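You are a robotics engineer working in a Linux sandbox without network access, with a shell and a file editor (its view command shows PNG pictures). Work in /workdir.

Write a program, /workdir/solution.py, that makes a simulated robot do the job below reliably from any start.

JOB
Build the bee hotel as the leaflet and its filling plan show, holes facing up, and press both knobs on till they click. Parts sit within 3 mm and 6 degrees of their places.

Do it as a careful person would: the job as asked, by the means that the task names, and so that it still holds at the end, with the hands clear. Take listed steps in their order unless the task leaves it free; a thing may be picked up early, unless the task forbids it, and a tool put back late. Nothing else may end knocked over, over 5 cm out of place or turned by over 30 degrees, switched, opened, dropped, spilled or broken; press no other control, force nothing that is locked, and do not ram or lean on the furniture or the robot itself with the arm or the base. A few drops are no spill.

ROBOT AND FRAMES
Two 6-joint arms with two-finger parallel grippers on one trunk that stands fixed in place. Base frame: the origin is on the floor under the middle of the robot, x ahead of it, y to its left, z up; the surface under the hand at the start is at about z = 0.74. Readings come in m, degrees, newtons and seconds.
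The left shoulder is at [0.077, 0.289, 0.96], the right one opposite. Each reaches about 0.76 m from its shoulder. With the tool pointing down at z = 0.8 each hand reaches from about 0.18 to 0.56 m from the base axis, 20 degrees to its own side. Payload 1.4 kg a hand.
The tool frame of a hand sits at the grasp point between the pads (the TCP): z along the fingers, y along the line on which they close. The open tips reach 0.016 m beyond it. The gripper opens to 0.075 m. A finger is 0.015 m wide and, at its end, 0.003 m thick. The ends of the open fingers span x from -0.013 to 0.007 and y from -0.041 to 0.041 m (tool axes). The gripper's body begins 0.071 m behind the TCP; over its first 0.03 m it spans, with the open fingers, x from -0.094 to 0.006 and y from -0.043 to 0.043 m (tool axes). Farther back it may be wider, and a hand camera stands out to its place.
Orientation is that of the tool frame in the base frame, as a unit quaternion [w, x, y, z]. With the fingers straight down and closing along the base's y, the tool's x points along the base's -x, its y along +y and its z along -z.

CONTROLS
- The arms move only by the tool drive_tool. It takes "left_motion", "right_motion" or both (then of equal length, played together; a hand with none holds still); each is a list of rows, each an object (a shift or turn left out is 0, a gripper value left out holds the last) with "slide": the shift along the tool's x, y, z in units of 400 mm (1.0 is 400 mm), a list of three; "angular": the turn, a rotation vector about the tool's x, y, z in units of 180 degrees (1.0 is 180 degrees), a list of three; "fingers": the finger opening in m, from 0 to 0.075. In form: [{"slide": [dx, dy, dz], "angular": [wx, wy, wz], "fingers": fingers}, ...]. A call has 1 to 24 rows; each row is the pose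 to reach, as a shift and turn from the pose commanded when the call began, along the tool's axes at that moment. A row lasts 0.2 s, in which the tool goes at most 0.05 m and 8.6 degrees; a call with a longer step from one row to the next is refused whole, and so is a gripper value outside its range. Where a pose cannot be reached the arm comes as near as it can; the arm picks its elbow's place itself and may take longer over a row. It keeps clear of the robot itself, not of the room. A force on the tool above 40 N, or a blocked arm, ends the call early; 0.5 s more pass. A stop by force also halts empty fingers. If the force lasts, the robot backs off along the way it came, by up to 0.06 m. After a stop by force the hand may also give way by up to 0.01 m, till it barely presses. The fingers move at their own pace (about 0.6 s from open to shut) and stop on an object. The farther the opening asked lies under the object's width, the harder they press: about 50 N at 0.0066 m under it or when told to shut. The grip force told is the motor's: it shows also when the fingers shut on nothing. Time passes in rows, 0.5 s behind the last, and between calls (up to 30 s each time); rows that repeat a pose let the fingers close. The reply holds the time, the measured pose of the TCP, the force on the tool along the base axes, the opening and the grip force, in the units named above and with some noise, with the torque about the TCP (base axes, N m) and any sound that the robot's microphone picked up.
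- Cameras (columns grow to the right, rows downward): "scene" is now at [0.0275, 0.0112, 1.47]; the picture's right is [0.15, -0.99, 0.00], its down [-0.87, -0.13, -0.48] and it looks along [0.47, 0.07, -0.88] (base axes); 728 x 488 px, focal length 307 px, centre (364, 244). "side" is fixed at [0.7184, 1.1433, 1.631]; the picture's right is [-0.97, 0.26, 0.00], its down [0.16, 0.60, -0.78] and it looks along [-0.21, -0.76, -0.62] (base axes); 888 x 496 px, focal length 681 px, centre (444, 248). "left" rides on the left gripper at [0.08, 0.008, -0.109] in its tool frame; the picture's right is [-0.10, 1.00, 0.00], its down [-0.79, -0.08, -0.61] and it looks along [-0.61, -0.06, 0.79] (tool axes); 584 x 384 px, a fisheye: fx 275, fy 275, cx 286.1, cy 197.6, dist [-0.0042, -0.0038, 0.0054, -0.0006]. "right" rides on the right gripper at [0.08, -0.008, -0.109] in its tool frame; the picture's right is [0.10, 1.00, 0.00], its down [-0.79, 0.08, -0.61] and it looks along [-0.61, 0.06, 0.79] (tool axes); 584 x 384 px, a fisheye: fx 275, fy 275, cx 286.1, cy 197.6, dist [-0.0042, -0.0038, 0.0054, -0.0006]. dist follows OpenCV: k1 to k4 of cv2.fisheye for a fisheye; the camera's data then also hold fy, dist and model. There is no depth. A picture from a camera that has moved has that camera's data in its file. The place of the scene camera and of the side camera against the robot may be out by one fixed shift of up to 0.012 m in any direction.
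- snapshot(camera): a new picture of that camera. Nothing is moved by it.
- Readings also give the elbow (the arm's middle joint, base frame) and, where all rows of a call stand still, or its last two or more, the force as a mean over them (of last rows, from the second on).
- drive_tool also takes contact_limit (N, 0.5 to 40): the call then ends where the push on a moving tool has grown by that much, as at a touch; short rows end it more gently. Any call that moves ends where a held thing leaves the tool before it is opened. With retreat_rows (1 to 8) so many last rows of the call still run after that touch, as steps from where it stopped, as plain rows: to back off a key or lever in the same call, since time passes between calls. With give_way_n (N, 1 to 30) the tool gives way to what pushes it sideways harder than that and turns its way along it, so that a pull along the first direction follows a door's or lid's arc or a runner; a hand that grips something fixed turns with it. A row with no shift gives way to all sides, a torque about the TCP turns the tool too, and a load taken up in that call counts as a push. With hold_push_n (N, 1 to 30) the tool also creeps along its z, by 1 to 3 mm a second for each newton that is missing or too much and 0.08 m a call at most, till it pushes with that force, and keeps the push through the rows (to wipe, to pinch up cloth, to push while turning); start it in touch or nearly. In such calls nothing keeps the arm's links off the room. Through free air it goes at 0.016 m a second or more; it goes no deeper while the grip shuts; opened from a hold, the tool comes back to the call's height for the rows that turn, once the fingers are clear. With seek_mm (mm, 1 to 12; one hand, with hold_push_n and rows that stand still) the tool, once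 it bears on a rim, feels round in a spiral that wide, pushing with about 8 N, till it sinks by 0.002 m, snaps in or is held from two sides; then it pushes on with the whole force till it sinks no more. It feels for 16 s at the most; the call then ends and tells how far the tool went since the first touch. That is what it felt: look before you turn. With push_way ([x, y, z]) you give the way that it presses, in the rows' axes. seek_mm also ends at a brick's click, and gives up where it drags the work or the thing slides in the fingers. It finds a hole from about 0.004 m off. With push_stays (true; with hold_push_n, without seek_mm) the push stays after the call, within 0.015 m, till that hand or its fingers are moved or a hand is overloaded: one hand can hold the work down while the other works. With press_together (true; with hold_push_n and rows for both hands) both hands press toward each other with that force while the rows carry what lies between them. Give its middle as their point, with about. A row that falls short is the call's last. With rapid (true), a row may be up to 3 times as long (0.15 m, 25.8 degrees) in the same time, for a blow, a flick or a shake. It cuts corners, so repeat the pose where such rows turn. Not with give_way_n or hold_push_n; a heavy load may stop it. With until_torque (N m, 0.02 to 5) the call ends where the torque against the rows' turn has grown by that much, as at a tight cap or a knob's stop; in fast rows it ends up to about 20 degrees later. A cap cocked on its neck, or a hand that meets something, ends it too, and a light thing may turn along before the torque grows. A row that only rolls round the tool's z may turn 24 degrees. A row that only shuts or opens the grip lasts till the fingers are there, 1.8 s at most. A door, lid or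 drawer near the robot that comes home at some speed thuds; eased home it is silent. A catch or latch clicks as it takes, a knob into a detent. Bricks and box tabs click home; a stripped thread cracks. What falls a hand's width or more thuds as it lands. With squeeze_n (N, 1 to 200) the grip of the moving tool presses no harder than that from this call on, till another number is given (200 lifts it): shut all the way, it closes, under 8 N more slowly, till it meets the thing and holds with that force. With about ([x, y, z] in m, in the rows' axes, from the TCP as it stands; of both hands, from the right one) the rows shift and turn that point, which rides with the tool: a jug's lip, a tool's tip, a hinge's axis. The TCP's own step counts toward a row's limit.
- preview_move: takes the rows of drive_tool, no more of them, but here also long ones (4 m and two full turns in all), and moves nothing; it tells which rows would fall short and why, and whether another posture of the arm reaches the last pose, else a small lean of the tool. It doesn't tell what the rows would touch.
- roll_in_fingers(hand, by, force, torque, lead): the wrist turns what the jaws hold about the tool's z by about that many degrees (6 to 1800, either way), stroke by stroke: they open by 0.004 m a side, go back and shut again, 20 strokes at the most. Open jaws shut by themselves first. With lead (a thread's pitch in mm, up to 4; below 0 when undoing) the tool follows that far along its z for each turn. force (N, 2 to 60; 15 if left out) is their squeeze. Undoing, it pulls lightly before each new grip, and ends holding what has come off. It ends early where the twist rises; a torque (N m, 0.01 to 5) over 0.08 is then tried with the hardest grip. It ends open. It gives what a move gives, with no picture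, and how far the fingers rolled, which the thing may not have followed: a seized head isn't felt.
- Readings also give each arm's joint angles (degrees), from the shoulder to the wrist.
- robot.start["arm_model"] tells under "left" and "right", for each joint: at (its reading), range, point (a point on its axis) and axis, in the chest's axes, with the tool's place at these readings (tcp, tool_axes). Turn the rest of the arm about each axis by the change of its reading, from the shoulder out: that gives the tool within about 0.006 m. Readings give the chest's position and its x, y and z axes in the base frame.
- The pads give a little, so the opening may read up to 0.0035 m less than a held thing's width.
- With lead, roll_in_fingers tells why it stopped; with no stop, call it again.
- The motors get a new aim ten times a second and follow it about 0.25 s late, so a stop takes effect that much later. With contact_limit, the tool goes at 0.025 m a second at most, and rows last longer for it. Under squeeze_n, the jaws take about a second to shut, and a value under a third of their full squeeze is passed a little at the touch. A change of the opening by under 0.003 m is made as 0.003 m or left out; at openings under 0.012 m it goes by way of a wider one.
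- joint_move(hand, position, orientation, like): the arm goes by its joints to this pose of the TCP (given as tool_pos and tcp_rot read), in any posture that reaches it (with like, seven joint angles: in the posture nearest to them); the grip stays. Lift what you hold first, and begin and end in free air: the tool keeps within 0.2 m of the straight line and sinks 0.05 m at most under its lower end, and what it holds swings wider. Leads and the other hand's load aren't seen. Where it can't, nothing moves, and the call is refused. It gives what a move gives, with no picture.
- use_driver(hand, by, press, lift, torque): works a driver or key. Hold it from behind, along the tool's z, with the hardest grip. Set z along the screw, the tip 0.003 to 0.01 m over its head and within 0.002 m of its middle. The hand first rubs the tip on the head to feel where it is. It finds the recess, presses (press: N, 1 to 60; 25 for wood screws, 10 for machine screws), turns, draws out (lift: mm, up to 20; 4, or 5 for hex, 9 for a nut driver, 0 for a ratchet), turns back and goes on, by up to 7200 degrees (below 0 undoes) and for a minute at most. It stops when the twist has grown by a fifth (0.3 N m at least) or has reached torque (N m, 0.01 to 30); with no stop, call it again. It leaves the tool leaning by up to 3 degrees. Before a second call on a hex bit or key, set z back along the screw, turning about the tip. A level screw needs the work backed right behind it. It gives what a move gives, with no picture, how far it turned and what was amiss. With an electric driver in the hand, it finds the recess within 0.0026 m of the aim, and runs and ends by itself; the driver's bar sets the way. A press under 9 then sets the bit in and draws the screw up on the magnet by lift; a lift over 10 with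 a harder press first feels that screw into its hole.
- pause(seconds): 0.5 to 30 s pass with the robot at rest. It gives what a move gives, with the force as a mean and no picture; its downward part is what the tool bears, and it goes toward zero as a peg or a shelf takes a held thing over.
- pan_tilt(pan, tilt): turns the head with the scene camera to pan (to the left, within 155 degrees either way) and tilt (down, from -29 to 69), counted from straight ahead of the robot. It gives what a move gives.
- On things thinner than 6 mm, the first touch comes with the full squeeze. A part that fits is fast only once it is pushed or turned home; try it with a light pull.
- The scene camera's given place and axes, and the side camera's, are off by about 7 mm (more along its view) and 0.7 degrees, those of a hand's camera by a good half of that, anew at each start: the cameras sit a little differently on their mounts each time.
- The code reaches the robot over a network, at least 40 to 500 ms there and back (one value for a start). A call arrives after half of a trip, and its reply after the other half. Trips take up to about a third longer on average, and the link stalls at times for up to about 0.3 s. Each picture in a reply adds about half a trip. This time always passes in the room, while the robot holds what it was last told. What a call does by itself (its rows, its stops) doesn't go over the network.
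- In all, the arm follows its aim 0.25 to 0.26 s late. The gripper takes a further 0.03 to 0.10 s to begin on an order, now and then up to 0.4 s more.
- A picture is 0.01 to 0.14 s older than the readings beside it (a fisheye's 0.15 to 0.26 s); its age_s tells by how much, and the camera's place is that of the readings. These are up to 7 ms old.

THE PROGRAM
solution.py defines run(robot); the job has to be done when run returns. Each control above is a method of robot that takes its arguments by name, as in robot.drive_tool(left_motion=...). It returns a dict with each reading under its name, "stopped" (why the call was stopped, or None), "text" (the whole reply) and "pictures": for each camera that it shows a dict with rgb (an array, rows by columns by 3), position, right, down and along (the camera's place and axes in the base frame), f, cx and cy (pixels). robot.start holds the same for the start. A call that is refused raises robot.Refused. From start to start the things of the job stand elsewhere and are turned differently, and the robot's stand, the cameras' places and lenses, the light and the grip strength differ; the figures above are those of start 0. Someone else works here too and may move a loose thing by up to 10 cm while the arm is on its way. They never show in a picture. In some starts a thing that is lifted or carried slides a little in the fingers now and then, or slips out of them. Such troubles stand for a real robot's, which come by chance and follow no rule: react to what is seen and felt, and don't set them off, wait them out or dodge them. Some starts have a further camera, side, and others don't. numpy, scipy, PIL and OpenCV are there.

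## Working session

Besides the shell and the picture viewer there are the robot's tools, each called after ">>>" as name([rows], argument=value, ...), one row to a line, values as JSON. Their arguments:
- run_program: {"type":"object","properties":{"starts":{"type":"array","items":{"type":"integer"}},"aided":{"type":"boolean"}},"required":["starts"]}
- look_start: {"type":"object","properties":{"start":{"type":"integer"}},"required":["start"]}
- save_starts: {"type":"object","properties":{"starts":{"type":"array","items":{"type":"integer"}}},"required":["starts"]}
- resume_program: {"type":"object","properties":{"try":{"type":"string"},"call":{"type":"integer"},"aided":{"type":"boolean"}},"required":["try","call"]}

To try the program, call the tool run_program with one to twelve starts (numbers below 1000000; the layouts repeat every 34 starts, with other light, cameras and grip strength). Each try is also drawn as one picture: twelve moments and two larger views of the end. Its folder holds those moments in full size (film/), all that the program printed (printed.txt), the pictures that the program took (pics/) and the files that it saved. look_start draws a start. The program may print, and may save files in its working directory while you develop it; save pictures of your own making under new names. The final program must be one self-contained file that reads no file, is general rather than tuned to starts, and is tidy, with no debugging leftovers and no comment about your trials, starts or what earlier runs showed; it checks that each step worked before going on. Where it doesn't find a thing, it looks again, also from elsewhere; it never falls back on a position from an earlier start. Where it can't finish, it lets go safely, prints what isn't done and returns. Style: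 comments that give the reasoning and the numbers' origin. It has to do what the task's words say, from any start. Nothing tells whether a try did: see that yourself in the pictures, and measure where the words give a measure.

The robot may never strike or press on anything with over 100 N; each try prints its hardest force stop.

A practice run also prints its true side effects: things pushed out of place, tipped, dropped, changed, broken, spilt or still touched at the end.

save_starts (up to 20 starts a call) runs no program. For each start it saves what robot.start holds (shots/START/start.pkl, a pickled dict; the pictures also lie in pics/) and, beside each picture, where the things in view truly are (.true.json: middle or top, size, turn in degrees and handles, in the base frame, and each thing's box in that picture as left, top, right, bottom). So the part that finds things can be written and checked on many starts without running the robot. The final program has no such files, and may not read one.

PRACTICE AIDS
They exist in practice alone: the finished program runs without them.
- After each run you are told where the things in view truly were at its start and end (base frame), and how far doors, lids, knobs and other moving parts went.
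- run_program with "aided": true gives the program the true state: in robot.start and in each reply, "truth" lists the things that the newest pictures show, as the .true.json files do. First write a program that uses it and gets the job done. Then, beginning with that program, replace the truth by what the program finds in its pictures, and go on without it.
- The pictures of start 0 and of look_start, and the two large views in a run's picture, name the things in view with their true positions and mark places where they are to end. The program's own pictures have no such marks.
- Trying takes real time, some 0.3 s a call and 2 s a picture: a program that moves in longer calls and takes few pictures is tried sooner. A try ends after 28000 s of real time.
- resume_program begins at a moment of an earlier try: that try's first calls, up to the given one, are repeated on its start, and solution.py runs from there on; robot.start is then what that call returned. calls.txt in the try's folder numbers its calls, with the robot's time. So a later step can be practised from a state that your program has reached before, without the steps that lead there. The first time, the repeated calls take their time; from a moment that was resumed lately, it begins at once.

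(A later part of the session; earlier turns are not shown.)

```bash
cd /workdir && sed -n 476,612p solution.py
```

```text
                self.weight = rate.T @ (rate * share[:, None])
                step = np.linalg.solve(self.weight + trust, rate.T @ (share * offset) + trust @ back)
            self.pose, offset = self.pose @ motion(step), offset - rate @ step
            self.pull = rate.T @ (share * offset)
            self.on_edge = (abs(offset) < 1) & (contrast > 4)
            self.match = self.on_edge.mean()


# ---------------------------------------------------------------------------------------------
# The kit, measured from pictures of it.  Each thing's origin is in the middle of its underside.
# The house's x points to its roof; a board's or the guard's x runs along it.
# ---------------------------------------------------------------------------------------------

TABLE = 0.74
FLOOR, RIM, POST_TOP, KNOB_SEAT, PEG_TOP = np.array([8, 68, 105, 117.7, 128.7]) * MM      # above the table
CELL_PITCH, PEG_OUT = 58 * MM, 106 * MM
HOUSE_RADIUS = 0.12                             # takes in its cells and its pegs
HOUSE_TO_FRONT = 0.22                           # from the house's middle to the table's near edge


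def kind_of(name):
    return name.split()[0]


def house_shape():
    solids = [box(-95, 95, -95, 95, 0, 8, "wood"), box(-95, -81, -95, 95, 0, 68, "wood"),
              box(81, 95, -95, 95, 0, 68, "wood"), prism([(95, -97), (154, 0), (95, 97)], 0, 64.3, "gable")]
    dome = np.linspace(0.1, 1.5, 8)
    peg = [(4, z) for z in np.linspace(105, 126, 6)] + list(zip(2 + 2 * np.cos(dome), 126.7 + 2 * np.sin(dome)))
    for s in (1, -1):
        # A side wall is its outer skin and the three lands between the grooves.
        solids += [box(-95, 95, s * 86.7, s * 95, 0, 68, "wood"), box(-11, 11, s * 95, s * 117, 0, 104.5, "wood")]
        solids += [box(a, b, s * 81, s * 95, 0, 68, "wood") for a, b in ((-95, -35.8), (-22.2, 22.2), (35.8, 95))]
        solids += [prism([(153.8, s * -0.4), (86.9, s * 109.3), (94.2, s * 113.8), (163.7, s * -0.4)], 0, 79.5, "roof"),
                   cylinder(4, 104.5, 128.7, "peg", (0, s * 106))]
    slot = [(107, -2.8, 64.3), (137, -2.8, 64.3), (137, 2.8, 64.3), (107, 2.8, 64.3)]
    return Shape(solids, [line(slot[i - 1], slot[i]) for i in range(4)], [((0, s * 106), peg) for s in (1, -1)])


def board_shape(half, back, notched, stuff):
    """A divider: its unbroken back lies at the height back, its notches open at the height notched."""
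    return Shape([box(-half, half, -6, 6, back, 30, stuff)]
                 + [box(a, b, -6, 6, 30, notched, stuff) for a, b in ((-half, -36.2), (-21.8, 21.8), (36.2, half))])


RACK_SLOTS = {"long 1": -64.5, "long 2": -21.5, "short 1": 21.5, "short 2": 64.5}
IN_RACK = {name: pose([0, y * MM, 6 * MM]) for name, y in RACK_SLOTS.items()}


def rack_shape():
    ends = np.r_[-85, (np.array([*RACK_SLOTS.values()])[:, None] + [-7.3, 7.3]).ravel(), 85]
    return Shape([box(-60, 60, -85, 85, 0, 6, "rack")]
                 + [box(s * 42, s * 58, a, b, 6, 23, "rack") for s in (1, -1) for a, b in ends.reshape(-1, 2)])


def square_filling(holes):
    return Shape([box(-22, 22, -22, 22, 0.5, 85, "filling")], [ring(r, 85, at) for r, at in holes])


def round_filling(radius, marks):
    return Shape([cylinder(21, 0, 85, "filling")], marks, [((0, 0), [(radius, z) for z in np.linspace(0, 85, 20)])])


def knob_shape():
    dome = np.linspace(0, np.pi / 2, 24)
    profile = [(12.1, z) for z in np.linspace(0, 11, 5)] + list(zip(1.6 + 10.6 * np.cos(dome), 13 + 10 * np.sin(dome)))
    # The rim counts twice, since the dome is lost in the fingers' shade.
    marks = [ring(12, 0, face=-1, rim=True), ring(5.2, 0, face=-1)] * 2
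    return Shape([cylinder(10, 0, 18, "knob")], marks, [((0, 0), profile)], sheer=[cylinder(12, 0, 22.5, "knob")])


def guard_shape():
    return Shape([box(-118, 118, -11, 11, 1.5, 12.7, "guard"), box(-34, 34, -7.1, 7.1, 12.7, 28, "guard")],
                 [ring(4.5, 12.7, (s * 106, 0)) for s in (1, -1) for _ in range(3)],
                 sheer=[box(-89, 89, -89, 89, 0, 2, "mesh", sharp=False)])


def card_shape(half):
    """A sheet 297 mm high that leans back by 30 degrees on its stand."""
    face, corners = (-0.87, 0, 0.5), [(0, -half, 0), (0, half, 0), (148, half, 257), (148, -half, 257)]
    return Shape([Solid(corners + [(150, -half, 0), (150, half, 0)], "card", sharp=False)],
                 [line(corners[i - 1], corners[i], face)[::3] for i in range(4)])


SHAPES = {
    "house": house_shape(), "rack": rack_shape(), "guard": guard_shape(), "knob": knob_shape(),
    "long": board_shape(86, 0, 60, "pale"), "short": board_shape(80, 60, 0, "dark"),
    "block": square_filling([(3.5 if i * j else 2.5, (13 * i, 13 * j)) for i in (-1, 0, 1) for j in (-1, 0, 1)]),
    "clay": square_filling([(4.5, (9.6 * i, 9.6 * j)) for i in (-1, 1) for j in (-1, 1)]),
    "log": round_filling(22.2, [ring(22.2, 0, face=-1, rim=True), ring(19.7, 85), ring(3.5, 85)]),
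    "reeds": round_filling(21.6, [ring(21.1, 0, face=-1, rim=True), ring(20, 85, rim=True), ring(2.4, 85)]
                           + [ring(21.7, z, face=0) for z in (18, 23, 62, 67)]),
    "leaflet": card_shape(210), "plan": card_shape(110),
    # In the base frame: the deck that the arms stand on, and the table in front of it.
    "robot": Shape([box(-70, 156, -425, 425, 810, 865, "deck", sharp=False)],
                   sheer=[box(0, 1000, -900, 900, 700, 740, "table", sharp=False)]),
}
# The room that the arms keep free round the deck and round their own feet, by preview_move, and
# 3 mm more, since the commands run that far ahead of the hand.
KEPT_CLEAR = Shape([box(-70, 164, -425, 425, 810, 865, "deck", sharp=False)]
                   + [cylinder(76, 865, 1100, "foot", (60, 300 * s)) for s in (1, -1)])

# The hands' cameras on their mounts, as the task gives them; the true mounts are measured.
MOUNT = {hand: camera_pose({"position": [0.08, 0.008 * s, -0.11], "right": [-0.097 * s, 0.995, 0],
                            "down": [-0.787, -0.077 * s, -0.612], "along": [-0.609, -0.06 * s, 0.791]})
         for hand, s in SIDE.items()}


@functools.lru_cache(None)
def gripper_shape(opening):
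    """In the tool's frame: the gripper, and the outlines that its camera sees of the fingers."""
    solids, marks = [box(-100, 8, -48, 48, -130, -67, "hand", sharp=False)], []
    for s in (1, -1):
        def finger(*points):                    # given as x, the distance out from the pad, and z
            return [(x, s * (opening / 2 / MM + out), z) for x, out, z in points]
        solids += [Solid(finger((7, 0, 16), (7, 2.3, 16), (-3, 0, 16), (-3, 2.3, 16), (7, 0, -14), (7, 7.6, -14),
                                (-29, 0, -14), (-29, 7.6, -14)), "hand", sharp=False),
                   Solid(finger((7, 0, -14), (7, 7.6, -14), (-29, 0, -14), (-29, 7.6, -14), (7, 4, -62), (7, 28, -62),
                                (-72, 4, -62), (-72, 22, -62)), "hand", sharp=False)]
        for outline in (finger((7, 2.35, 15), (7, 5.1, 0), (7, 7.6, -14), (7.1, 14.2, -30), (7.1, 20.5, -45)),
                        finger((-4.9, 0, 12), (-18.9, 0.2, -2.5), (-46, 2.1, -32.5)),
                        finger((5.2, 0.6, 16), (5.2, 1, 16), (5.2, 1.3, 16), (5.2, 1.6, 16))):
            marks += [line(a, b, (1, 0, -1)) for a, b in zip(outline, outline[1:])]
    return Shape(solids), Shape([box(0, 1, 0, 1, -999, -998, "hand", sharp=False)], marks)


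# ---------------------------------------------------------------------------------------------
# Finding things by their colours.  Light and colour cast differ, so every colour is taken
# against the table's blue, as the logarithms of red / green, green / blue and green.  The values
# are read from pictures of the kit.
# ---------------------------------------------------------------------------------------------

COLOURS = {"table": (0, 0, 0), "wood": (0.43, 0.6, 0.3), "dark": (0.55, 0.58, -0.1), "block": (0.52, 0.71, -0.05),
           "clay": (0.9, 0.45, -0.4), "reeds": (0.35, 0.98, 0), "sawn": (0.27, 0.37, 0.55), "log": (0.32, 0.34, 0),
           "green": (-0.3, 0.42, -0.1), "red": (1.17, 0.26, -0.5), "paper": (0.18, 0.22, 0.6),
           "pale face": (0.39, 0.58, 0.55), "dark face": (0.64, 0.79, -0.45), "bark": (0.36, 0.34, -0.3)}
COLOUR_SCATTER = np.float32([0.09, 0.12, 0.6])              # shade changes the brightness most
```

```bash
cd /workdir && sed -n 1430,1760p solution.py
```

```text
            "reeds": (43 * MM, 65 * MM, 0.4), "knob": (24 * MM, 3 * MM, 0.1)}
# For turning a part over: how far up it the pads go when they come from its top or from its bottom.
# A board that lies flat is taken by the tab between its notches.
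TURNING = {"long": (47, 53), "short": (14, 13), "knob": (15, 8),
           **dict.fromkeys(("block", "clay", "log", "reeds"), (67, 18))}
TAB, TAB_GAP = 43.6 * MM, 5.5 * MM              # the gap puts the fingers in the middle of the notches
# Between a pad and the part: as the fingers come down on it (less where room is short), and leave it.
WIDE_GAP, NARROW_GAP, LEAVE_GAP = 9 * MM, 4.5 * MM, 2.5 * MM


def symmetries(name):
    count = SYMMETRY[kind_of(name)]
    return pose(R=turn(2, np.arange(count) * 2 * np.pi / count))


class Grips:
    """The tool's poses in a part's frame, by pitch and by yaw, and how well each pitch suits.  Where
    the fingers come down askew, at the aims, the pads square the part up as they shut."""

    def __init__(self, kind, tools, width, liking, gaps=(WIDE_GAP, NARROW_GAP), aims=None):
        self.poses = symmetries(kind) @ tools[:, None]
        self.aims = self.poses if aims is None else symmetries(kind) @ aims[:, None]
        self.width, self.liking, self.gaps = width, liking, gaps


def tips_at(height, R):
    """Tool poses with the pads over the origin and the lower edge of the tips at this height."""
    return pose(np.c_[-(R @ PAD)[:, :2], height - (R @ TIPS.T)[:, 2].min(-1)], R)


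@functools.lru_cache(None)
def upright_grips(kind):
    """A pitch of 15 degrees is liked best: it suits most of the table, and the camera sees round the part."""
    width, height, _ = GRIPPING[kind]
    return Grips(kind, tips_at(height, tool_turned(0, PITCHES)), width, -0.03 * abs(PITCHES / DEG - 15))


@functools.lru_cache(None)
def turning_grips(kind):
    """The fingers come down aslant on a lying part, so that they are as much aslant once it stands."""
    lie, pitches = lies_of(kind)[1], np.tile(TURNING_PITCHES, 2)
    R = tool_turned(np.repeat([90, -90], len(TURNING_PITCHES)) * DEG, pitches)
    from_top = np.round(-R[:, :, 2] @ lie[:3, 2], 3)
    pads = put(lie, np.interp(np.sign(from_top), (-1, 1), TURNING[kind][::-1])[:, None] * MM * UP)
    tools = inv(lie) @ pose(pads * [1, 1, 0]) @ tips_at(max(pads[0, 2] - 11 * MM, 3 * MM), R)
    width, gap = (TAB, TAB_GAP) if SYMMETRY[kind] == 2 else (GRIPPING[kind][0], WIDE_GAP)
    return Grips(kind, tools, width, -0.05 * abs(abs(pitches) / DEG - 40), (gap, NARROW_GAP))


@functools.lru_cache(None)
def rescue_grips(kind):
    """All the grips for a fallen part.  The last kind serves where room or reach is short."""
    if kind == "guard":
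        return [upright_grips(kind)]
    upright, turning = upright_grips(kind), turning_grips(kind)
    if SYMMETRY[kind] == 2:                     # on the rack's teeth a board stands only 17 mm over its neighbour
        higher = shifted(upright.poses[:, 0], 10 * MM * UP)
        return [upright, turning, Grips(kind, higher, upright.width, upright.liking - 1)]
    # Leaning by 25 degrees about a filling's axis, or across a knob's, gives 0.1 m more reach.
    askew = pose(middle_of(kind), turn(1 if kind == "knob" else 2, np.array([-25, 25]) * DEG)) @ pose(-middle_of(kind))
    tools = backed_off(turning.poses[:, 0], 0 if kind == "knob" else 5 * MM)
    aims, liking = (askew[:, None] @ tools).reshape(-1, 4, 4), np.tile(turning.liking, 2) - 2
    return [upright, turning, Grips(kind, np.tile(tools, (2, 1, 1)), turning.width, liking, [15 * MM], aims)]


def hand_balls(opening):
    """The hand as balls in the tool's frame: the camera, the wrist, the body and the fingers' edges."""
    balls = [(80, 0, -110, 27), (52, 0, -125, 20), (22, 0, -135, 22), (-44, 0, -160, 36)]
    balls += [(x, y, z, 18) for x in (-78, -45, -12) for y in (-27, 0, 27) for z in (-89, -125)]
    balls += [(-94, y, -56, 0) for y in np.linspace(-48, 48, 5)]        # its tail, lowest when it leans back
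    for z, back, out in ((3, -14, 4.6), (-5, -21, 6), (-14, -29, 7.6), (-30, -44, 14), (-46, -58, 21), (-62, -72, 28)):
        balls += [(x, s * (opening / 2 / MM + out), z, 0) for x in np.linspace(back, 7, 3) for s in (1, -1)]
    balls = np.array(balls) * MM
    return balls[:, :3], balls[:, 3]


def fingertips(opening):
    """The ends of the fingers, which are meant to come within 3 mm of things."""
    return np.array([(x, s * (opening / 2 / MM + out), z) for s in (1, -1)
                     for x, out, z in ((-3, 2.3, 16), (7, 2.3, 16), (-14, 4.6, 3), (7, 4.6, 3), (-21, 6, -5))]) * MM


@functools.lru_cache(None)
def part_points(kind):
    """Points round a part at three heights, and under it: what may strike as it is carried."""
    corners = SHAPES[kind].corners
    rim = corners[ConvexHull(corners[:, :2]).vertices] * [1, 1, 0]
    rim = np.vstack([np.linspace(a, b, 1 + int(np.linalg.norm(b - a) / (35 * MM)), endpoint=False)
                     for a, b in zip(rim, np.roll(rim, 1, 0))])
    return np.vstack([rim[::2] / 2, rim, rim + middle_of(kind), rim + 2 * middle_of(kind)])


def hand_clearance(bodies, tools, opening):
    points, radii = hand_balls(opening)
    return clearance(bodies, put(tools, points), radii)


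def backed_off(tools, distance):
    return pose(-tools[..., :3, 2] * np.asarray(distance)[..., None]) @ tools


def way_out(tools, count=10):
    """Back along the fingers, in even steps, till their tips are at the safe height."""
    distance = np.maximum(SAFE_HEIGHT + 17 * MM - tools[..., 2, 3], 0.04) / -tools[..., 2, 2]
    return backed_off(tools[..., None, :, :], distance[..., None] * np.linspace(0, 1, count))


def way_up(tools, bottom, count=10):
    """Straight up, till the underside of the held part is at the safe height."""
    return pose(np.linspace(0, SAFE_HEIGHT - bottom, count)[:, None] * UP) @ tools[..., None, :, :]


def joint_merit(takes, leaves):
    """A grip is as good as its worse end; the better end settles ties."""
    return np.minimum(takes, leaves) + 0.1 * (takes + leaves)


def route(hand, start, end, bodies, load):
    """A way in the joints between two high poses that does not sag, drawn in if it must be."""
    best, best_room = None, -np.inf
    for drawn in (0, 0.08, 0.16):
        way = np.linspace(start, end, 30)
        tools = forward(hand, way)
        arc = np.sin(np.linspace(0, np.pi, 30))
        tools[:, 2, 3] = np.maximum(tools[:, 2, 3], np.linspace(*tools[[0, -1], 2, 3], 30)) + arc * drawn / 4
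        tools[:, :2, 3] -= (arc * drawn)[:, None] * unit(tools[:, :2, 3] - arm_base(hand)[:2])
        way[1:-1] = nearest_angles(hand, tools[1:-1])
        tools = forward(hand, way[3:-3])
        room = min(hand_clearance(bodies, tools, 0.06).min(), clearance(bodies, put(tools, load)).min())
        if room > best_room:
            best, best_room = way, room
        if room > 7 * MM:
            break
    return best


# ---------------------------------------------------------------------------------------------
# A hand: an arm with its camera and the map.  Only one hand is over the table at a time.
# ---------------------------------------------------------------------------------------------

LEAST_MARGIN = -1.5                                         # the soft arm and the pads give that much
UNFIT = -20                                                 # added below that, so that no liking makes up for it
ENOUGH_MERIT = 3                                            # of a grip: twice the error of a slow move
MOST_MISS = 8 * MM                                          # thrice the usual error of a slow move
PARK = np.array([100, -10, 5, -10, 0, 0]) * DEG             # swung out to the side, off the table


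def sliding(grip, drop, swivel):
    """The doubt of a held part, which its weight may draw down between the pads, or swivel there.
    The camera sees the pads edge on, and could not tell a shift along them from these two."""
    level = unit(np.cross(grip[:3, 1], UP))
    pads = adjoint(pose(put(grip, PAD), np.c_[level, np.cross(UP, level), UP]))
    return pads @ spread((0.6, 0.6, drop), (0.4, swivel, 0.4)) @ pads.T


class Hand(Arm):
    def __init__(self, robot, hand, eyes):
        super().__init__(robot, hand, eyes.world)
        self.eyes, eyes.arms[hand] = eyes, self
        self.least_margin = LEAST_MARGIN
        self.gripped, self.gripped_width = None, 0.0        # the held part's pose and width when the fingers shut

    @property
    def part(self):
        return next(iter(self.eyes.held_by(self.hand)), None)

    # -- Moves in free air

    def travel(self, angles, opening=None):
        load = put(self.world.local[self.part], part_points(kind_of(self.part))) if self.part else TIPS
        zero = self.world.zero[self.hand]
        way = route(self.hand, self.angles + zero, angles + zero, self.eyes.bodies([self.part]), load)
        self.follow(way[1:] - zero, opening=opening)

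    def glide(self, top, *tools):
        """In straight lines through tool poses nearby."""
        way = [blend(A, B, t) for A, B in zip((self.tool, *tools), tools) for t in np.linspace(0, 1, 9)[1:]]
        self.follow(self.angles_for(np.array(way)), top)

    def miss(self, tool):
        return np.linalg.norm(self.tool[:3, 3] - tool[:3, 3])

    def bottom(self):
        return lowest(self.part, self.world.pose(self.part)) if self.part else put(self.tool, TIPS)[:, 2].min()

    def rise(self):
        way = way_up(self.tool, self.bottom()) if self.part else way_out(self.tool)
        self.follow(self.angles_for(way[1:]), STEADY)

    def park(self):
        parked = PARK * [SIDE[self.hand], 1, 1, 1, 1, 1]
        if abs(self.angles - parked).max() > 5 * DEG:
            self.travel(parked)

    def face(self, point, swing=0.0):
        """Holds the camera toward a point on the table, and swung round that point.  The tool stays at
        the height of the arm's foot and well within reach, and pitches more the farther off the point is."""
        way = (point - arm_base(self.hand)) * [1, 1, 0]
        at = arm_base(self.hand) + unit(way) * np.clip(np.linalg.norm(way) - 0.08, 0.23, 0.45)
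        pitch = np.interp(np.linalg.norm(way), (0.2, 0.36, 0.54, 0.7), (-8, 20, 20, 40)) * DEG
        tool = pose(at, tool_turned(np.arctan2(way[1], way[0]), pitch))
        self.travel(self.angles_for(pose(point, turn(2, swing)) @ pose(-point) @ tool), 0.075)

    def calibrate(self):
        """One look at its own fingers and at the house takes out most of an arm's errors."""
        self.face(self.world.pose("house")[:3, 3])
        view = self.eyes.picture(self.hand)
        self.eyes.measure_fingers(view, self.hand)
        if not self.eyes.measure(view, "house"):
            raise Setback(f"the {self.hand} hand does not see the house")
        self.eyes.measure_around(view)

    # -- Rating grips

    def joint_room(self, tools):
        return slack(inverse(self.hand, tools) - self.world.zero[self.hand]) / DEG

    def free_room(self, tools, opening, bodies):
        """In millimetres.  The robot keeps clear of itself by its readings, errors and all."""
        as_read = forward(self.hand, self.angles_for(tools))
        return np.minimum(hand_clearance(bodies, tools, opening),
                          hand_clearance([(KEPT_CLEAR, np.eye(4))], as_read, opening)) / MM

    def rate(self, name, place, grips, width, gap, straight):
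        """The worst margin, in millimetres of room or degrees of joint range, that each grip has at a
        place: on the empty hand's way, and on the loaded one's, which must begin with a straight rise."""
        tools, bodies, kind = place @ grips, self.eyes.bodies([name]), kind_of(name)
        margins = self.joint_room(np.array([tools, shifted(tools, UP * straight), backed_off(tools, 25 * MM)])).min(0)
        tips = clearance([*bodies, (SHAPES[kind], place)], put(tools, fingertips(width + 2 * gap)))
        margins = np.minimum(margins, 5 * tips / MM)        # the tips' 3 mm are to count as full room
        some = margins > self.least_margin
        if some.any():
            empty = forward(self.hand, nearest_angles(self.hand, way_out(tools[some])))
            loaded = forward(self.hand, nearest_angles(self.hand, way_up(tools[some], lowest(name, place))))
            room = np.minimum(self.free_room(empty, width + 2 * gap, bodies), self.free_room(loaded, width, bodies))
            parts = loaded @ inv(grips[some])[:, None]
            risen = parts[..., 2, 3] > place[2, 3] + straight + 10 * MM
            room = np.where(risen, np.minimum(room, clearance(bodies, put(parts, part_points(kind))) / MM + 4), room)
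            margins[some] = np.minimum(margins[some], room.min(-1))
        return np.where(margins > self.least_margin, margins, margins + UNFIT)

    def taking(self, name, place, aims, grips):
        """Margins with the usual gap and, if need be, with the narrow one, which is then a margin itself."""
        margins = [self.rate(name, place, aims, grips.width, grips.gaps[0], 25 * MM)]
        for gap in grips.gaps[1:]:
            if margins[0].max() < gap / MM:
                margins.append(np.minimum(self.rate(name, place, aims, grips.width, gap, 25 * MM), gap / MM))
        return np.array(margins)

    # -- Taking and letting go

    def sight(self, part):
        """A part that has fallen may also be tilted, or the other way up, and must match more closely."""
        view, fell = self.eyes.picture(self.hand), part in self.eyes.once_lost
        if not self.eyes.in_sight(view, part):
            return
        if self.world.parent[part] == "rack":
            self.eyes.measure(view, "rack", on_table("rack", 8, 4))
        leeways = [on_table(part, 10, 20 if is_small(part) else 5, self.world.pose(part))] + [spread(4, 6)] * fell
        if not self.eyes.measure(view, part, *leeways, least=GOOD_MATCH + 0.12 * fell):
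            self.eyes.forget(part)
            raise Setback(f"{part} is not where it was")
        if fell and not self.eyes.check_ends(view, part):
            raise Setback(f"{part} has its holes at the other end")
        self.eyes.measure_around(view)

    def grasp(self, part, grips, pitch):
        """Looks from on high and again with the tips just short of the part; checks the width gripped."""
        margins = self.taking(part, self.world.pose(part), grips.aims[pitch], grips)
        if margins.max() < self.least_margin:
            raise Setback(f"there is no room to take {part}")
        narrow, yaw = np.unravel_index(margins.argmax(), margins.shape)
        gap, aim, width = grips.gaps[narrow], grips.aims[pitch, yaw], grips.width

        def target():
            return self.world.pose(part) @ aim

        self.travel(self.angles_for(way_out(target())[-1]), width + 2 * gap)
        self.sight(part)
        self.glide(FAST, backed_off(target(), 36 * MM))
        self.sight(part)
        self.glide(SLOW, target())
        if self.miss(target()) > MOST_MISS:
            self.eyes.forget(part)
            raise Setback(f"something keeps the hand from {part}")
        self.grip(0)
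        if abs(self.width - width) > 5 * MM:
            self.eyes.forget(part)
            self.grip(min(max(self.width, width) + 2 * gap, 0.075))
            raise Setback(f"the fingers missed {part}")
        # The pads have centred the part and squared it up; along them it stays as it was met.
        missed = motion_of(self.world.between(self.hand, part)[0] @ aim) * [1, 0, 1, 0, 1, 0]
        self.gripped = motion(missed) @ inv(grips.poses[pitch, yaw])
        self.gripped_width, self.weight = width, GRIPPING[kind_of(part)][2]
        self.world.add(part, self.hand, self.gripped, spread(1, 1))
        self.eyes.seen_close.add(part)

    def measure_held(self, view):
        """Starts from the pose at the grip each time: like pictures have like errors, which would add up."""
        mount = self.world.local[view.camera]
        screens = [(gripper_shape(round(self.width, 3))[0], inv(mount), 0.0)]
        swivel = 1 if kind_of(self.part) == "knob" else 7   # a knob is too light for it, and its dome hardly shows it
        fit, loose = (Fit(view, SHAPES[kind_of(self.part)], inv(mount) @ self.gripped,
                          sliding(inv(self.gripped), *doubt), screens) for doubt in ((4, 1), (9, swivel)))
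        if loose.match > fit.match + 0.08:
            fit = loose
        if fit.match > GOOD_MATCH:
            self.world.add(self.part, self.hand, mount @ fit.pose, spread(1, 1))

    def has_slid(self):
        """Whether the part hangs by under half of its grip, and would swivel at a touch."""
        return (inv(self.gripped) @ self.world.local[self.part])[2, 3] < -11 * MM

    def check_grip(self):
        """Strikes a part from the map if the fingers have shut where it was."""
        if self.part and self.width < self.gripped_width - 5 * MM:
            self.eyes.forget(self.part)
            self.weight = 0.0
        return self.part is not None

    def let_go(self, holder, T, doubt):
        self.world.add(self.part, holder, T, doubt)
        self.weight = 0.0
        self.grip(self.width + 2 * LEAVE_GAP + 1.5 * MM)    # the pads spring back by that much
        self.rise()


# ---------------------------------------------------------------------------------------------
# Putting a part in.  The gaps, 0.7 to 1.2 mm a side, are no wider than the arm's errors, so a
# part goes in leaning: its lowest corner dips well inside the opening, is swept into the
# opening's corner, and the part is stood up as it sinks.  The arm's springs take up the rest.
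```

```bash
cd /workdir && sed -n 1760,2268p solution.py
```

```text
# opening's corner, and the part is stood up as it sinks.  The arm's springs take up the rest.
# ---------------------------------------------------------------------------------------------

# For each kind: the leading corner, and keys of the way in.  A key is the corner's shift from its
# place (x, y, and z from where it meets the rim; mm), the lean toward x and y, and the yaw.
# The sweeps overshoot by 4 to 6 mm, which presses with about 1 N; the house slides at 3 N.
STRAIGHT_IN = (0, 0), [(0, 0, 5, 0, 0, 0), (0, 0, -5, 0, 0, 0)]
CORNER_FIRST = [(-3.7, -3.7, 5, 7, 7, 0), (-3.7, -3.7, -5, 7, 7, 0), (4, 4, -8, 7, 7, 0), (3, 3, -13, 4, 4, 0),
                (1, 1, -20, 0, 0, 0)]
ENTRIES = {
    # One end finds its groove; the other is lowered over the middle of its own, and swung home.
    "long": ((86, 6), [(-3.8, -3.3, 5, 4.5, 22, 0), (-3.8, -3.3, -3.5, 4.5, 22, 0), (2, -1.5, -4.5, 4.5, 22, 0),
                       (3, 7, -7, 4.5, 22, 0.8), (7, 7, -8, 4.5, 22, 1.6), (7, 6, -8, -0.3, 22, 1.6),
                       (7, 7, -9, -0.6, 22, -0.7), (4, 5, -13, 0, 10, -0.2), (0, 0, -20, 0, 0, 0)]),
    # One end slides down the wall, which leads the notches over the long dividers one by one.
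    "short": ((80, 0), [(-3, 0, 5, 5, 0, 0), (-3, 0, -3, 5, 0, 0), (5, 0, -5, 5, 0, 0), (4, 0, -18, 5, 0, 0),
                        (1, 0, -22, 0, 0, 0)]),
    "block": ((22, 22), CORNER_FIRST), "clay": ((22, 22), CORNER_FIRST),
    "log": ((15.6, 15.6), CORNER_FIRST), "reeds": ((15.2, 15.2), CORNER_FIRST),
    "guard": STRAIGHT_IN, "knob": STRAIGHT_IN,              # the pegs' rounded tops lead them
}
PRESSES = (4, 8, 12, 15, 19, 24, 30)                        # newtons; push fits take up to 30


class Seat:
    """A place for a part: a level frame on a holder (None is the table), how far over that the part
    first meets anything, and how it is to lie there.  It may be let go leaning, and then settles."""

    def __init__(self, kind, T, entry=0.0, holder="house", lie=np.eye(4), lean=0.0, room=np.inf):
        self.kind, self.pose, self.entry, self.holder, self.lie, self.room = kind, T, entry, holder, lie, room
        leaning = pose(R=turn(0, lean))
        self.leaning = shifted(leaning, (lowest(kind, lie) - lowest(kind, leaning @ lie)) * UP)
        self.snaps = kind == "knob" and holder is not None

    def is_filled(self, eyes):
        """Only a part that is seated hangs on the house in the map; seats lie 58 mm apart or more."""
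        return any(np.linalg.norm(eyes.world.local[part][:3, 3] - self.pose[:3, 3]) < 20 * MM
                   for part in eyes.held_by("house") if kind_of(part) == self.kind)

    def margins(self, hand, name, grips, width):
        place = hand.world.pose(self.holder) @ self.pose @ self.leaning @ self.lie
        margins = np.minimum(hand.rate(name, place, grips, width, LEAVE_GAP, self.entry + 8 * MM), self.room / MM)
        if self.snaps:                          # a nearly straight elbow sticks and slips by more than a knob forgives
            return np.minimum(margins, np.maximum(inverse(hand.hand, place @ grips)[..., 2] / DEG + 46, 0))
        return margins


class Insertion:
    """Brings the part in a hand's fingers into a seat and lets it go there."""

    def __init__(self, hand, seat):
        self.hand, self.seat, self.part = hand, seat, hand.part
        self.eyes, self.world = hand.eyes, hand.world
        self.corner, self.keys = ENTRIES[seat.kind] if seat.holder else STRAIGHT_IN
        self.spin, self.sides, self.key = np.eye(4), (1, 1), np.zeros(6)
        self.led = []                                       # the corners that have led so far

    def place(self):
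        return self.world.pose(self.seat.holder) @ self.seat.pose @ self.seat.leaning

    def grip(self):
        return inv(self.world.local[self.part])

    def tools(self, keys):
        """Tool poses for keys, mirrored so that the corner on the chosen sides leads."""
        sx, sy = self.sides
        keys = np.asarray(keys, float) * [sx, sy, 1, sx, sy, sx * sy]
        corner = np.r_[np.multiply(self.corner, self.sides), 0] * MM
        x, y, yaw = np.moveaxis(keys[..., 3:] * DEG, -1, 0)
        part = pose(corner + keys[..., :3] * MM + UP * self.seat.entry, turn(2, yaw) @ turn(1, x) @ turn(0, -y))
        return self.place() @ part @ pose(-corner) @ self.spin @ self.grip()

    def room(self, sides):
        self.sides, bodies = sides, self.eyes.bodies([self.part])
        tools = self.tools(self.keys)
        return min(self.hand.joint_room(tools).min(), self.hand.free_room(tools, self.hand.width, bodies).min())

    def height(self):
        """Of the part over the rim, in millimetres."""
        return ((self.world.pose(self.part) @ inv(self.spin))[2, 3] - self.place()[2, 3] - self.seat.entry) / MM

    def look(self):
        """Measures the part in the fingers and the house in one picture.  False if the house has moved."""
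        view = self.eyes.picture(self.hand.hand)
        self.hand.measure_held(view)
        if self.seat.holder and self.hand.has_slid():
            raise Setback(f"{self.part} has slid in the fingers")
        if not self.seat.holder or self.eyes.measure_house(view):
            return True
        if not self.eyes.find_house("scene"):
            self.eyes.find_house(self.hand.hand)
        return False

    def lead_through(self, keys, top):
        keys = np.vstack([self.key, keys])
        steps = np.vstack([np.linspace(a, b, 6)[1:] for a, b in zip(keys, keys[1:])])
        self.hand.follow(self.hand.angles_for(self.tools(steps)), top, touching=True)
        self.key = keys[-1]

    def hover(self):
        """True once at the first key.  Each attempt leads with another corner, as far as there is room."""
        turns = symmetries(self.part)
        margins = self.seat.margins(self.hand, self.part, turns @ self.grip(), self.hand.gripped_width)
        if margins.max() < -2 and self.seat.holder:
            raise Setback(f"this grip on {self.part} does not suit its place")
        self.spin = self.seat.lie @ turns[margins.argmax()]
        seated = self.place() @ self.spin @ self.grip()
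        self.hand.travel(self.hand.angles_for(way_up(seated, self.place()[2, 3])[-1]))
        if not self.look():
            return False
        rooms = {sides: self.room(sides) for sides in itertools.product((1, -1), repeat=2)}
        fitting = [sides for sides in rooms if rooms[sides] >= min(ENOUGH_MERIT, max(rooms.values()))]
        self.sides = max(fitting, key=lambda sides: (-self.led.count(sides), rooms[sides]))
        self.led.append(self.sides)
        self.key = np.array(self.keys[0])
        self.hand.glide(STEADY, shifted(self.tools(self.key), 10 * MM * UP))
        if not self.look():
            return False
        # What the arm lacks after this slow descent it would also lack in the next.
        self.hand.glide(SLOW, shifted(self.tools(self.key), 7 * MM * UP), self.tools(self.key))
        self.hand.trim = self.hand.goal - self.hand.angles
        miss = self.hand.miss(self.tools(self.key))
        if not self.seat.holder and miss > 2 * MOST_MISS:   # the table's height is known less well than the house's
            raise Setback(f"something is in the way of {self.part}")
        return miss < MOST_MISS or not self.seat.holder

    def jiggle(self, height, radius):
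        """Two circles with a little twist, leaning on whatever is in the way with under 2 N."""
        angle = np.linspace(0, 4 * np.pi, 17)
        size = radius * np.minimum(1, np.minimum(angle, angle[::-1]))
        self.lead_through(np.c_[size * np.cos(angle), size * np.sin(angle), np.full(17, height - 4.5),
                                np.zeros((17, 2)), 0.2 * size * np.sin(1.5 * angle)], SLOW)

    def enter(self):
        """True once the part is down; a knob need only be over its peg, since it is pressed later."""
        floor = -self.seat.entry / MM
        down = -2.5 if self.seat.snaps else floor + 2.5
        self.lead_through(self.keys[1:], CREEP)
        radii, before = [4.5, 7], floor
        while (height := self.height()) > down and self.seat.holder:
            if height < max(self.key[2] + 3, before - 8):   # it has followed, or lags but still sinks
                self.lead_through([[0, 0, max(height - 20, floor - 4), 0, 0, 0]], SLOW)
            elif height < min(floor + 7, -12):              # nothing is there to stop it but the floor
                break
            elif radii:
                self.jiggle(height, radii.pop(0))
            else:
                return False
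            before = height
        return True

    def press_home(self):
        """Presses harder and harder; true if the click is heard."""
        try:
            self.lead_through([[0, 0, -self.seat.entry / MM, 0, 0, 0]], CREEP)
            for push in PRESSES:
                if "snap" not in self.hand.sounds:
                    self.hand.press(push)
            self.hand.press(0)
        except Setback:                                     # a hard push may end as "blocked"
            if "snap" not in self.hand.sounds and not self.hand.check_grip():
                raise
        return "snap" in self.hand.sounds

    def release(self):
        """Lets go, and checks from above that the part sits within the task's 3 mm and 6 degrees."""
        seat, seated = self.seat, self.seat.pose @ self.spin
        self.hand.let_go(seat.holder, seated, spread(1, 1) if seat.holder else on_table(self.part, 2, 2, seated))
        view = self.eyes.picture(self.hand.hand)
        if seat.holder:
            self.eyes.measure_house(view)
        if self.eyes.measure(view, self.part, spread((2, 2, 10), 3)):
            self.eyes.before = None
        # A click is surer than a picture, and a pull on a knob that is fast would lift the house.
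        if seat.holder and not seat.snaps and not is_near(seated, self.world.local[self.part]):
            self.eyes.forget(self.part)                     # it is looked at again, and taken out if need be
            raise Setback(f"{self.part} does not seem to be seated")

    def carry_out(self):
        self.hand.sounds = ""
        for _ in range(4):
            home = self.hover() and self.enter() and (not self.seat.snaps or self.press_home())
            self.world.loosen("house", spread((1, 1, 0), (0, 0, 0.5)))
            if home:
                return self.release()
            self.hand.rise()
        raise Setback(f"{self.part} does not go in")


# ---------------------------------------------------------------------------------------------
# The job.
# ---------------------------------------------------------------------------------------------

# The filling plan: its first row lies under the roof, its first column at the house's +y side.
FILLING_PLAN = [["log", "reeds", "block"], ["reeds", "log", "reeds"], ["block", "clay", "block"]]
ACROSS = turn(2, 90 * DEG)
# Parts that are held low are stood up leaning, or the hand's tail would meet the table.  A knob
# only tips over at 50 degrees, a board at 10.
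STANDING_LEANS = {"knob": 20 * DEG, "short": 6 * DEG}
SPARE_TURNS = 14                                # for a step, beyond four a part; a fall takes three or four


def leaflet_steps():
    def cells(*kinds):
        return [Seat(kind, pose([(1 - row) * CELL_PITCH, (1 - column) * CELL_PITCH, FLOOR]), RIM - FLOOR)
                for row, line_of_kinds in enumerate(FILLING_PLAN)
                for column, kind in enumerate(line_of_kinds) if kind in kinds]
    return {
        "long dividers": [Seat("long", pose([s * CELL_PITCH / 2, 0, FLOOR], ACROSS), RIM - FLOOR) for s in (1, -1)],
        "short dividers": [Seat("short", pose([0, s * CELL_PITCH / 2, FLOOR]), RIM - FLOOR) for s in (1, -1)],
        "clay and drilled blocks": cells("clay", "block"), "logs": cells("log"), "reed bundles": cells("reeds"),
        "bird guard": [Seat("guard", pose([0, 0, POST_TOP], ACROSS), PEG_TOP - POST_TOP)],
        "knobs": [Seat("knob", pose([0, s * PEG_OUT, KNOB_SEAT]), PEG_TOP - KNOB_SEAT) for s in (1, -1)],
    }


class Builder:
    """Merits are arrays by hand and by pitch."""

    def __init__(self, robot):
        self.robot, self.world = robot, Map()
        self.eyes = Eyes(robot, self.world)
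        self.hands = [Hand(robot, hand, self.eyes) for hand in SIDE]
        self.uncalibrated = list(self.hands)
        self.steps, self.rack_drawn = leaflet_steps(), False
        self.tried = collections.defaultdict(int)           # how often each grip was chosen for each part
        self.searches = collections.Counter()               # how often it was searched for
        self.laid = collections.Counter()                   # how often in a row it was laid down on its side

    # -- Looking

    def look_in_house(self, name, seats):
        """True if a part that was lost over the house is found in it."""
        house = self.world.pose("house")[:3, 3]
        if np.linalg.norm((self.eyes.once_lost[name][:3, 3] - house)[:2]) > HOUSE_RADIUS:
            return False
        hand = self.hands[int(house[1] < 0)]
        hand.face(house, self.eyes.random.uniform(-40, 40) * DEG)
        view = self.eyes.picture(hand.hand)
        seats = [seat.pose for seat in seats if seat.kind == kind_of(name) and not seat.snaps]
        found = self.eyes.measure_house(view) and self.eyes.find_in_house(view, name, seats)
        hand.park()
        return found

    def look_for_lost(self, name, scene):
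        """Looks from close by and from several sides, till two views or more agree on how it lies."""
        # It may have been mixed up with its like, so later searches also start from where those were lost.
        like = sorted((part for part in self.eyes.once_lost if kind_of(part) == kind_of(name)), key=name.__ne__)
        last = self.eyes.once_lost[like[self.searches[name] // 2 % len(like)]][:3, 3]
        clues = [self.eyes.clues(name, scene)]
        self.searches[name] += 1
        enough = 0.5, 0.4, 0.4 if self.searches[name] % 2 else 0.2      # every other search settles for less
        poses, _ = fallen_poses(name, clues, self.eyes.bodies(), last, False, self.eyes.random)
        point, support = put(poses[0], middle_of(name)), 0.0
        hand = self.hands[int(point[1] < 0)]
        swings = np.array([25, -25, 55, -55]) * self.eyes.random.uniform(0.7, 1.2)      # each search from new sides
        for swing in swings * self.eyes.random.choice([DEG, -DEG]):
            hand.face(point, swing)
            close = self.eyes.survey(hand.hand)
            if name in self.eyes.known:
                break
            clues.append(self.eyes.clues(name, close))
            support = self.eyes.find_fallen(name, clues, last)
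            point = put(self.world.pose(name), middle_of(name)) if support > 0.2 else last
            if len(clues) > 2 and support > enough[len(clues) - 3]:
                self.eyes.known.append(name)
                self.eyes.check_ends(close.view, name)
                break
        hand.park()

    def look_for(self, names, seats=()):
        """Looks from the head, and for what has fallen or is hidden from there, from the hands."""
        scene = self.eyes.survey("scene")
        for name in sorted(set(self.eyes.once_lost) - set(self.eyes.known)):
            if not self.look_in_house(name, seats):         # wanted now or not, it may be in the way
                self.look_for_lost(name, scene)
        for hand in self.hands:
            for y in (0.55, 0.25, -0.05):
                if not set(names) <= set(self.eyes.known):
                    hand.face(np.array([self.eyes.random.uniform(0.33, 0.5), y * SIDE[hand.hand], TABLE]))
                    self.eyes.survey(hand.hand)
            hand.park()
        if "house" not in self.eyes.known:
            raise Setback("the house is not in sight")

    # -- Choosing

    def merits(self, grips, margins):
        """The worth of each pitch at its best yaw.  More than 14 mm or degrees of margin is no better."""
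        return np.array([np.minimum(margins(hand), 14).max(-1) + grips.liking for hand in self.hands])

    def take_merits(self, part, grips, place=None):
        """Where the part is now, a grip that was tried before counts for less."""
        if place is None:
            return self.take_merits(part, grips, self.world.pose(part)) - 2 * self.tried[part, grips]
        return self.merits(grips, lambda hand: hand.taking(part, place, grips.aims, grips).max(0))

    def leave_merits(self, part, grips, seat):
        merits = self.merits(grips, lambda hand: seat.margins(hand, part, grips.poses, grips.width))
        if seat.snaps:                          # pitched farther, 17 N bend the wrist till it counts as blocked
            merits -= np.maximum(PITCHES / DEG - 28, 0)
        return merits

    def choose(self, seats):
        """Shares the loose parts out among the seats; gives the best pair and its merits at both ends."""
        kinds = [seat.kind for seat in seats]
        parts = [name for name in self.eyes.known if kind_of(name) in kinds and self.world.parent[name] != "house"]
        if not parts:
            raise Setback("no part for this step is in sight")
        # One that is stuck in the house comes out first, and then one that has fallen.
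        parts = ([part for part in parts if np.linalg.norm(self.world.between("house", part)[0][:2, 3]) < HOUSE_RADIUS]
                 or [part for part in parts if part in self.eyes.once_lost] or parts)
        takes = {part: self.take_merits(part, upright_grips(kind_of(part))) for part in parts}
        leaves = {seat: self.leave_merits(seat.kind, upright_grips(seat.kind), seat) for seat in seats}
        worth = {(part, seat): joint_merit(takes[part], leaves[seat]).max()
                 for part in parts for seat in seats if kind_of(part) == seat.kind}
        sharings = [[pair for pair in zip(parts, order) if pair in worth] for order in itertools.permutations(seats)]
        pairs = max(sharings, key=lambda pairs: sum(100 + max(worth[pair], -10) for pair in pairs))
        part, seat = max(pairs, key=worth.get)
        return part, seat, takes[part], leaves[seat]

    def free_spots(self, part, hand, lie, lean=0.0):
        """Seats on the table, best first: with 30 mm of room round them, back from the table's edge,
        in the middle of the arm's reach (0.42 m), and near the house."""
        kind, base, house = kind_of(part), arm_base(hand.hand), self.world.pose("house")[:3, 3]
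        yaws = np.arange(4 // min(SYMMETRY[kind], 4) if is_upright(lie) and not lean else 4) * 90 * DEG
        spots = facing_away(patch(np.arange(-105, 176, 35), np.arange(-560, 561, 35), [0]) + [*house[:2], TABLE], base)
        spots = (spots[:, None] @ pose(R=turn(2, yaws))).reshape(-1, 4, 4)
        footprints = put(spots, np.vstack([put(lie, part_points(kind)), [0, 0, 0]]) * [1, 1, 0])
        room = np.min([clearance(self.eyes.bodies([part, "robot"]), footprints + UP * z * MM) for z in (3, 31)], 0)
        room = np.minimum(room, footprints[..., 0].min(1) - self.eyes.front - 55 * MM)
        detour = (abs(np.linalg.norm((spots[:, :3, 3] - base)[:, :2], axis=1) - 0.42)
                  + 0.3 * np.linalg.norm(spots[:, :3, 3] - house, axis=1))
        detour += self.eyes.random.uniform(0, 0.05, len(spots))     # so that a second try takes another spot
        best = np.argsort(detour + 20 * (30 * MM - room))[:30 * len(yaws)]
        return [Seat(kind, spots[i], holder=None, lie=lie, lean=lean, room=room[i] - 6 * MM) for i in best]

    def stopover(self, part, lie, first, second, lean=0.0, shun=()):
        """A spot that suits two grips, each given with its merits at the other end: the one that brings
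        the part, and the one that takes it on.  Gives their joint merit, the spot and its merits."""
        (grips, takes), (next_grips, next_leaves) = first, second
        best, hopes = (-np.inf, None, None), np.minimum([takes.max(), next_leaves.max()], 10)
        for spot in self.free_spots(part, self.hands[takes.max(1).argmax()], lie, lean):
            if any(np.linalg.norm(spot.pose[:3, 3] - at) < 0.2 for at in shun):         # the hand needs that much
                continue
            leaves = self.leave_merits(part, grips, spot)
            there = min(np.minimum(takes, leaves).max(), 10)
            if joint_merit(there, hopes[1]) > best[0]:
                onward = min(np.minimum(self.take_merits(part, next_grips, spot.pose @ lie), next_leaves).max(), 10)
                best = max(best, (joint_merit(there, onward), spot, leaves), key=lambda entry: entry[0])
            if best[0] > joint_merit(*hopes) - 0.2:
                break
        return best

    # -- Doing

    def draw_rack(self):
        """A board may stand too near the robot's deck for the fingers.  The rack is then drawn out by
        another board, once and by 30 mm at most: things may end 50 mm from where they stood.
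        False if no board can be gripped."""
        merits = {board: self.take_merits(board, upright_grips(kind_of(board))) for board in self.eyes.held_by("rack")}
        board = max(merits, key=lambda board: merits[board].max())
        if merits[board].max() < 0:
            return False
        side, pitch = np.unravel_index(merits[board].argmax(), merits[board].shape)
        hand, slot, rack = self.hands[side], self.world.local[board], self.world.pose("rack")
        pulls = np.arange(30, 0, -4)[:, None] * MM * rack[:3, 1] * np.sign(rack[0, 1])
        bulk = put(pose(pulls) @ rack, patch(np.linspace(-86, 86, 13), np.linspace(-85, 85, 13), [10]))
        pull = pulls[np.argmax(np.minimum(clearance(self.eyes.bodies(["robot", "rack", *merits]), bulk), 3 * MM))]
        self.tried[board, upright_grips(kind_of(board))] += merits[board] == merits[board].max()
        hand.grasp(board, upright_grips(kind_of(board)), pitch)
        self.rack_drawn = True
        wanted = hand.angles_for(shifted(hand.tool, pull))
        for _ in range(3):                                  # the arm yields by 20 mm before the rack's 4 N do
            hand.follow([hand.goal + wanted - hand.angles], SLOW, touching=True)
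        drawn = self.world.pose(board)[:3, 3] - put(self.world.pose("rack"), slot[:3, 3])
        self.world.add("rack", None, shifted(self.world.pose("rack"), drawn * [1, 1, 0]), on_table("rack", 4, 2))
        hand.glide(SLOW, hand.tool)                         # takes the strain off before the fingers open
        hand.let_go("rack", slot, SLOT_PLAY)
        return True

    def carry(self, part, grips, seat, takes, leaves):
        """Brings a part to a seat with the hand and the pitch that suit both ends best."""
        merits = joint_merit(takes, leaves)
        side, pitch = np.unravel_index(merits.argmax(), merits.shape)
        if min(takes[side, pitch], leaves[side, pitch]) < UNFIT:
            self.eyes.forget(part)              # a closer look may show more room
            for hand in self.hands:             # else the hand may brush things: 10 mm press with 2 to 4 N
                hand.least_margin = max(hand.least_margin - 2, -10)
            raise Setback(f"there is no room to take {part} and set it down")
        self.tried[part, grips] += merits == merits.max()
        self.hands[side].grasp(part, grips, pitch)
        for hand in self.hands:
            hand.least_margin = LEAST_MARGIN
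        self.hands[side].rise()
        Insertion(self.hands[side], seat).carry_out()

    def make_room(self, part, merit):
        """Sets aside a part that spoils the merit of the grips on a fallen one.  False if there is none."""
        at, known = self.world.pose(part)[:3, 3], self.eyes.known
        near = {name: np.linalg.norm(self.world.pose(name)[:3, 3] - at) for name in known
                if name != part and kind_of(name) in GRIPPING and self.world.parent[name] != "house"}
        for other in sorted(near, key=near.get)[:3]:
            self.eyes.known = [name for name in known if name != other]
            freed = max(self.take_merits(part, grips).max() for grips in rescue_grips(kind_of(part)))
            self.eyes.known, grips = known, upright_grips(kind_of(other))
            takes = self.take_merits(other, grips)
            if min(freed - merit, takes.max()) > ENOUGH_MERIT:
                _, spot, leaves = self.stopover(other, np.eye(4), (grips, takes), (grips, takes), shun=[at])
                if spot:
                    self.carry(other, grips, spot, takes, leaves)
                    return True
        return False

    def turn_over(self, part, seat_merits):
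        """Stands a fallen part up on a free spot or, if no grip allows that, lays it there more handily."""
        kind, (upright, lying, _) = kind_of(part), lies_of(part)
        options = [(grips, self.take_merits(part, grips)) for grips in rescue_grips(kind)]
        most = max(takes.max() for _, takes in options)
        if most < 1 and self.make_room(part, most):
            return
        options = [(grips, takes) for grips, takes in options if takes.max() >= min(most, 1)]
        onward = upright_grips(kind), np.maximum(seat_merits, 7)       # once it stands, any grip can take it on
        lean = STANDING_LEANS.get(kind, 0.0)
        plans = [(*self.stopover(part, upright, option, onward, lean), *option) for option in options]
        if max(plan[0] for plan in plans) < min(most, 4) and kind in TURNING:
            turning = turning_grips(kind)
            onward = turning, np.max([self.leave_merits(part, turning, spot) for hand in self.hands
                                      for spot in self.free_spots(part, hand, upright, lean)[::3]], 0)
            for option, lean in itertools.product(options, [0] if is_small(part) else [0, 25 * DEG, -25 * DEG]):
                worth, *rest = self.stopover(part, lying, option, onward, lean)
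                plans.append((worth - 2 - 3 * self.laid[part] - 3 * bool(lean), *rest, *option))
        _, spot, leaves, grips, takes = max(plans, key=lambda plan: plan[0])
        self.carry(part, grips, spot, takes, leaves)
        self.laid[part] = 0 if is_upright(spot.lie) else self.laid[part] + 1

    def move_one(self, seats):
        """Brings a part to its seat or, if no one grip serves at both ends, to a stopover."""
        part, seat, takes, leaves = self.choose(seats)
        grips, direct = upright_grips(seat.kind), np.minimum(takes, leaves).max()
        cramped = takes.max() < ENOUGH_MERIT
        if cramped and self.world.parent[part] == "rack" and not self.rack_drawn and self.draw_rack():
            return
        if direct < ENOUGH_MERIT and part in self.eyes.once_lost:
            if cramped or not is_upright(self.world.pose(part)):
                self.turn_over(part, leaves)
                return
        if direct < min(ENOUGH_MERIT, takes.max() - 2, leaves.max() - 2):
            worth, spot, there = self.stopover(part, np.eye(4), (grips, takes), (grips, leaves))
            if worth > joint_merit(takes, leaves).max() + 0.5:
                seat, leaves = spot, there
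        self.carry(part, grips, seat, takes, leaves)

    def clear_hands(self):
        """Lifts the hands, sets what a setback has left in one of them on a free spot, and parks."""
        for hand in self.hands:
            hand.check_grip()
            if hand.bottom() < SAFE_HEIGHT - 10 * MM:
                hand.rise()
            if hand.part:
                grips = symmetries(hand.part) @ inv(self.world.local[hand.part])
                spots = [spot for lie in lies_of(hand.part)[:2] for spot in self.free_spots(hand.part, hand, lie)]
                Insertion(hand, max(spots, key=lambda spot: min(
                    spot.margins(hand, hand.part, grips, hand.gripped_width).max(), 8))).carry_out()
            hand.park()
            hand.synchronise()                              # a stop of either arm resets the aims of both

    def open_seats(self, title):
        return [seat for seat in self.steps[title] if not seat.is_filled(self.eyes)]

    def advance(self, title):
        """One more turn of looking and doing."""
        self.clear_hands()
        if self.uncalibrated:
            self.robot.pan_tilt(pan=0, tilt=60)             # this takes in the whole table
            self.look_for(KIT)
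            while self.uncalibrated:
                self.uncalibrated[0].calibrate()
                self.uncalibrated.pop(0).park()
        seats = self.open_seats(title)
        self.look_for([name for name in KIT if kind_of(name) in (seat.kind for seat in seats)], seats)
        if self.open_seats(title):
            self.move_one(self.open_seats(title))

    def build(self):
        """Stops at a step that cannot be done, since the later ones rest on it."""
        for title, seats in self.steps.items():
            for _ in range(SPARE_TURNS + 4 * len(seats)):
                try:
                    self.advance(title)
                except (Setback, self.robot.Refused) as setback:
                    print(f"{title}: {setback}")
                if not self.open_seats(title):
                    break
            else:
                return


def run(robot):
    builder = Builder(robot)
    builder.build()
    for _ in range(3):                          # getting clear can meet with a setback too
        try:
            builder.clear_hands()
            break
        except (Setback, robot.Refused) as setback:
            print(setback)
    undone = [title for title in builder.steps if builder.open_seats(title)]
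    print("Not done: " + ", ".join(undone) if undone else "The bee hotel is built and both knobs have clicked.")
```

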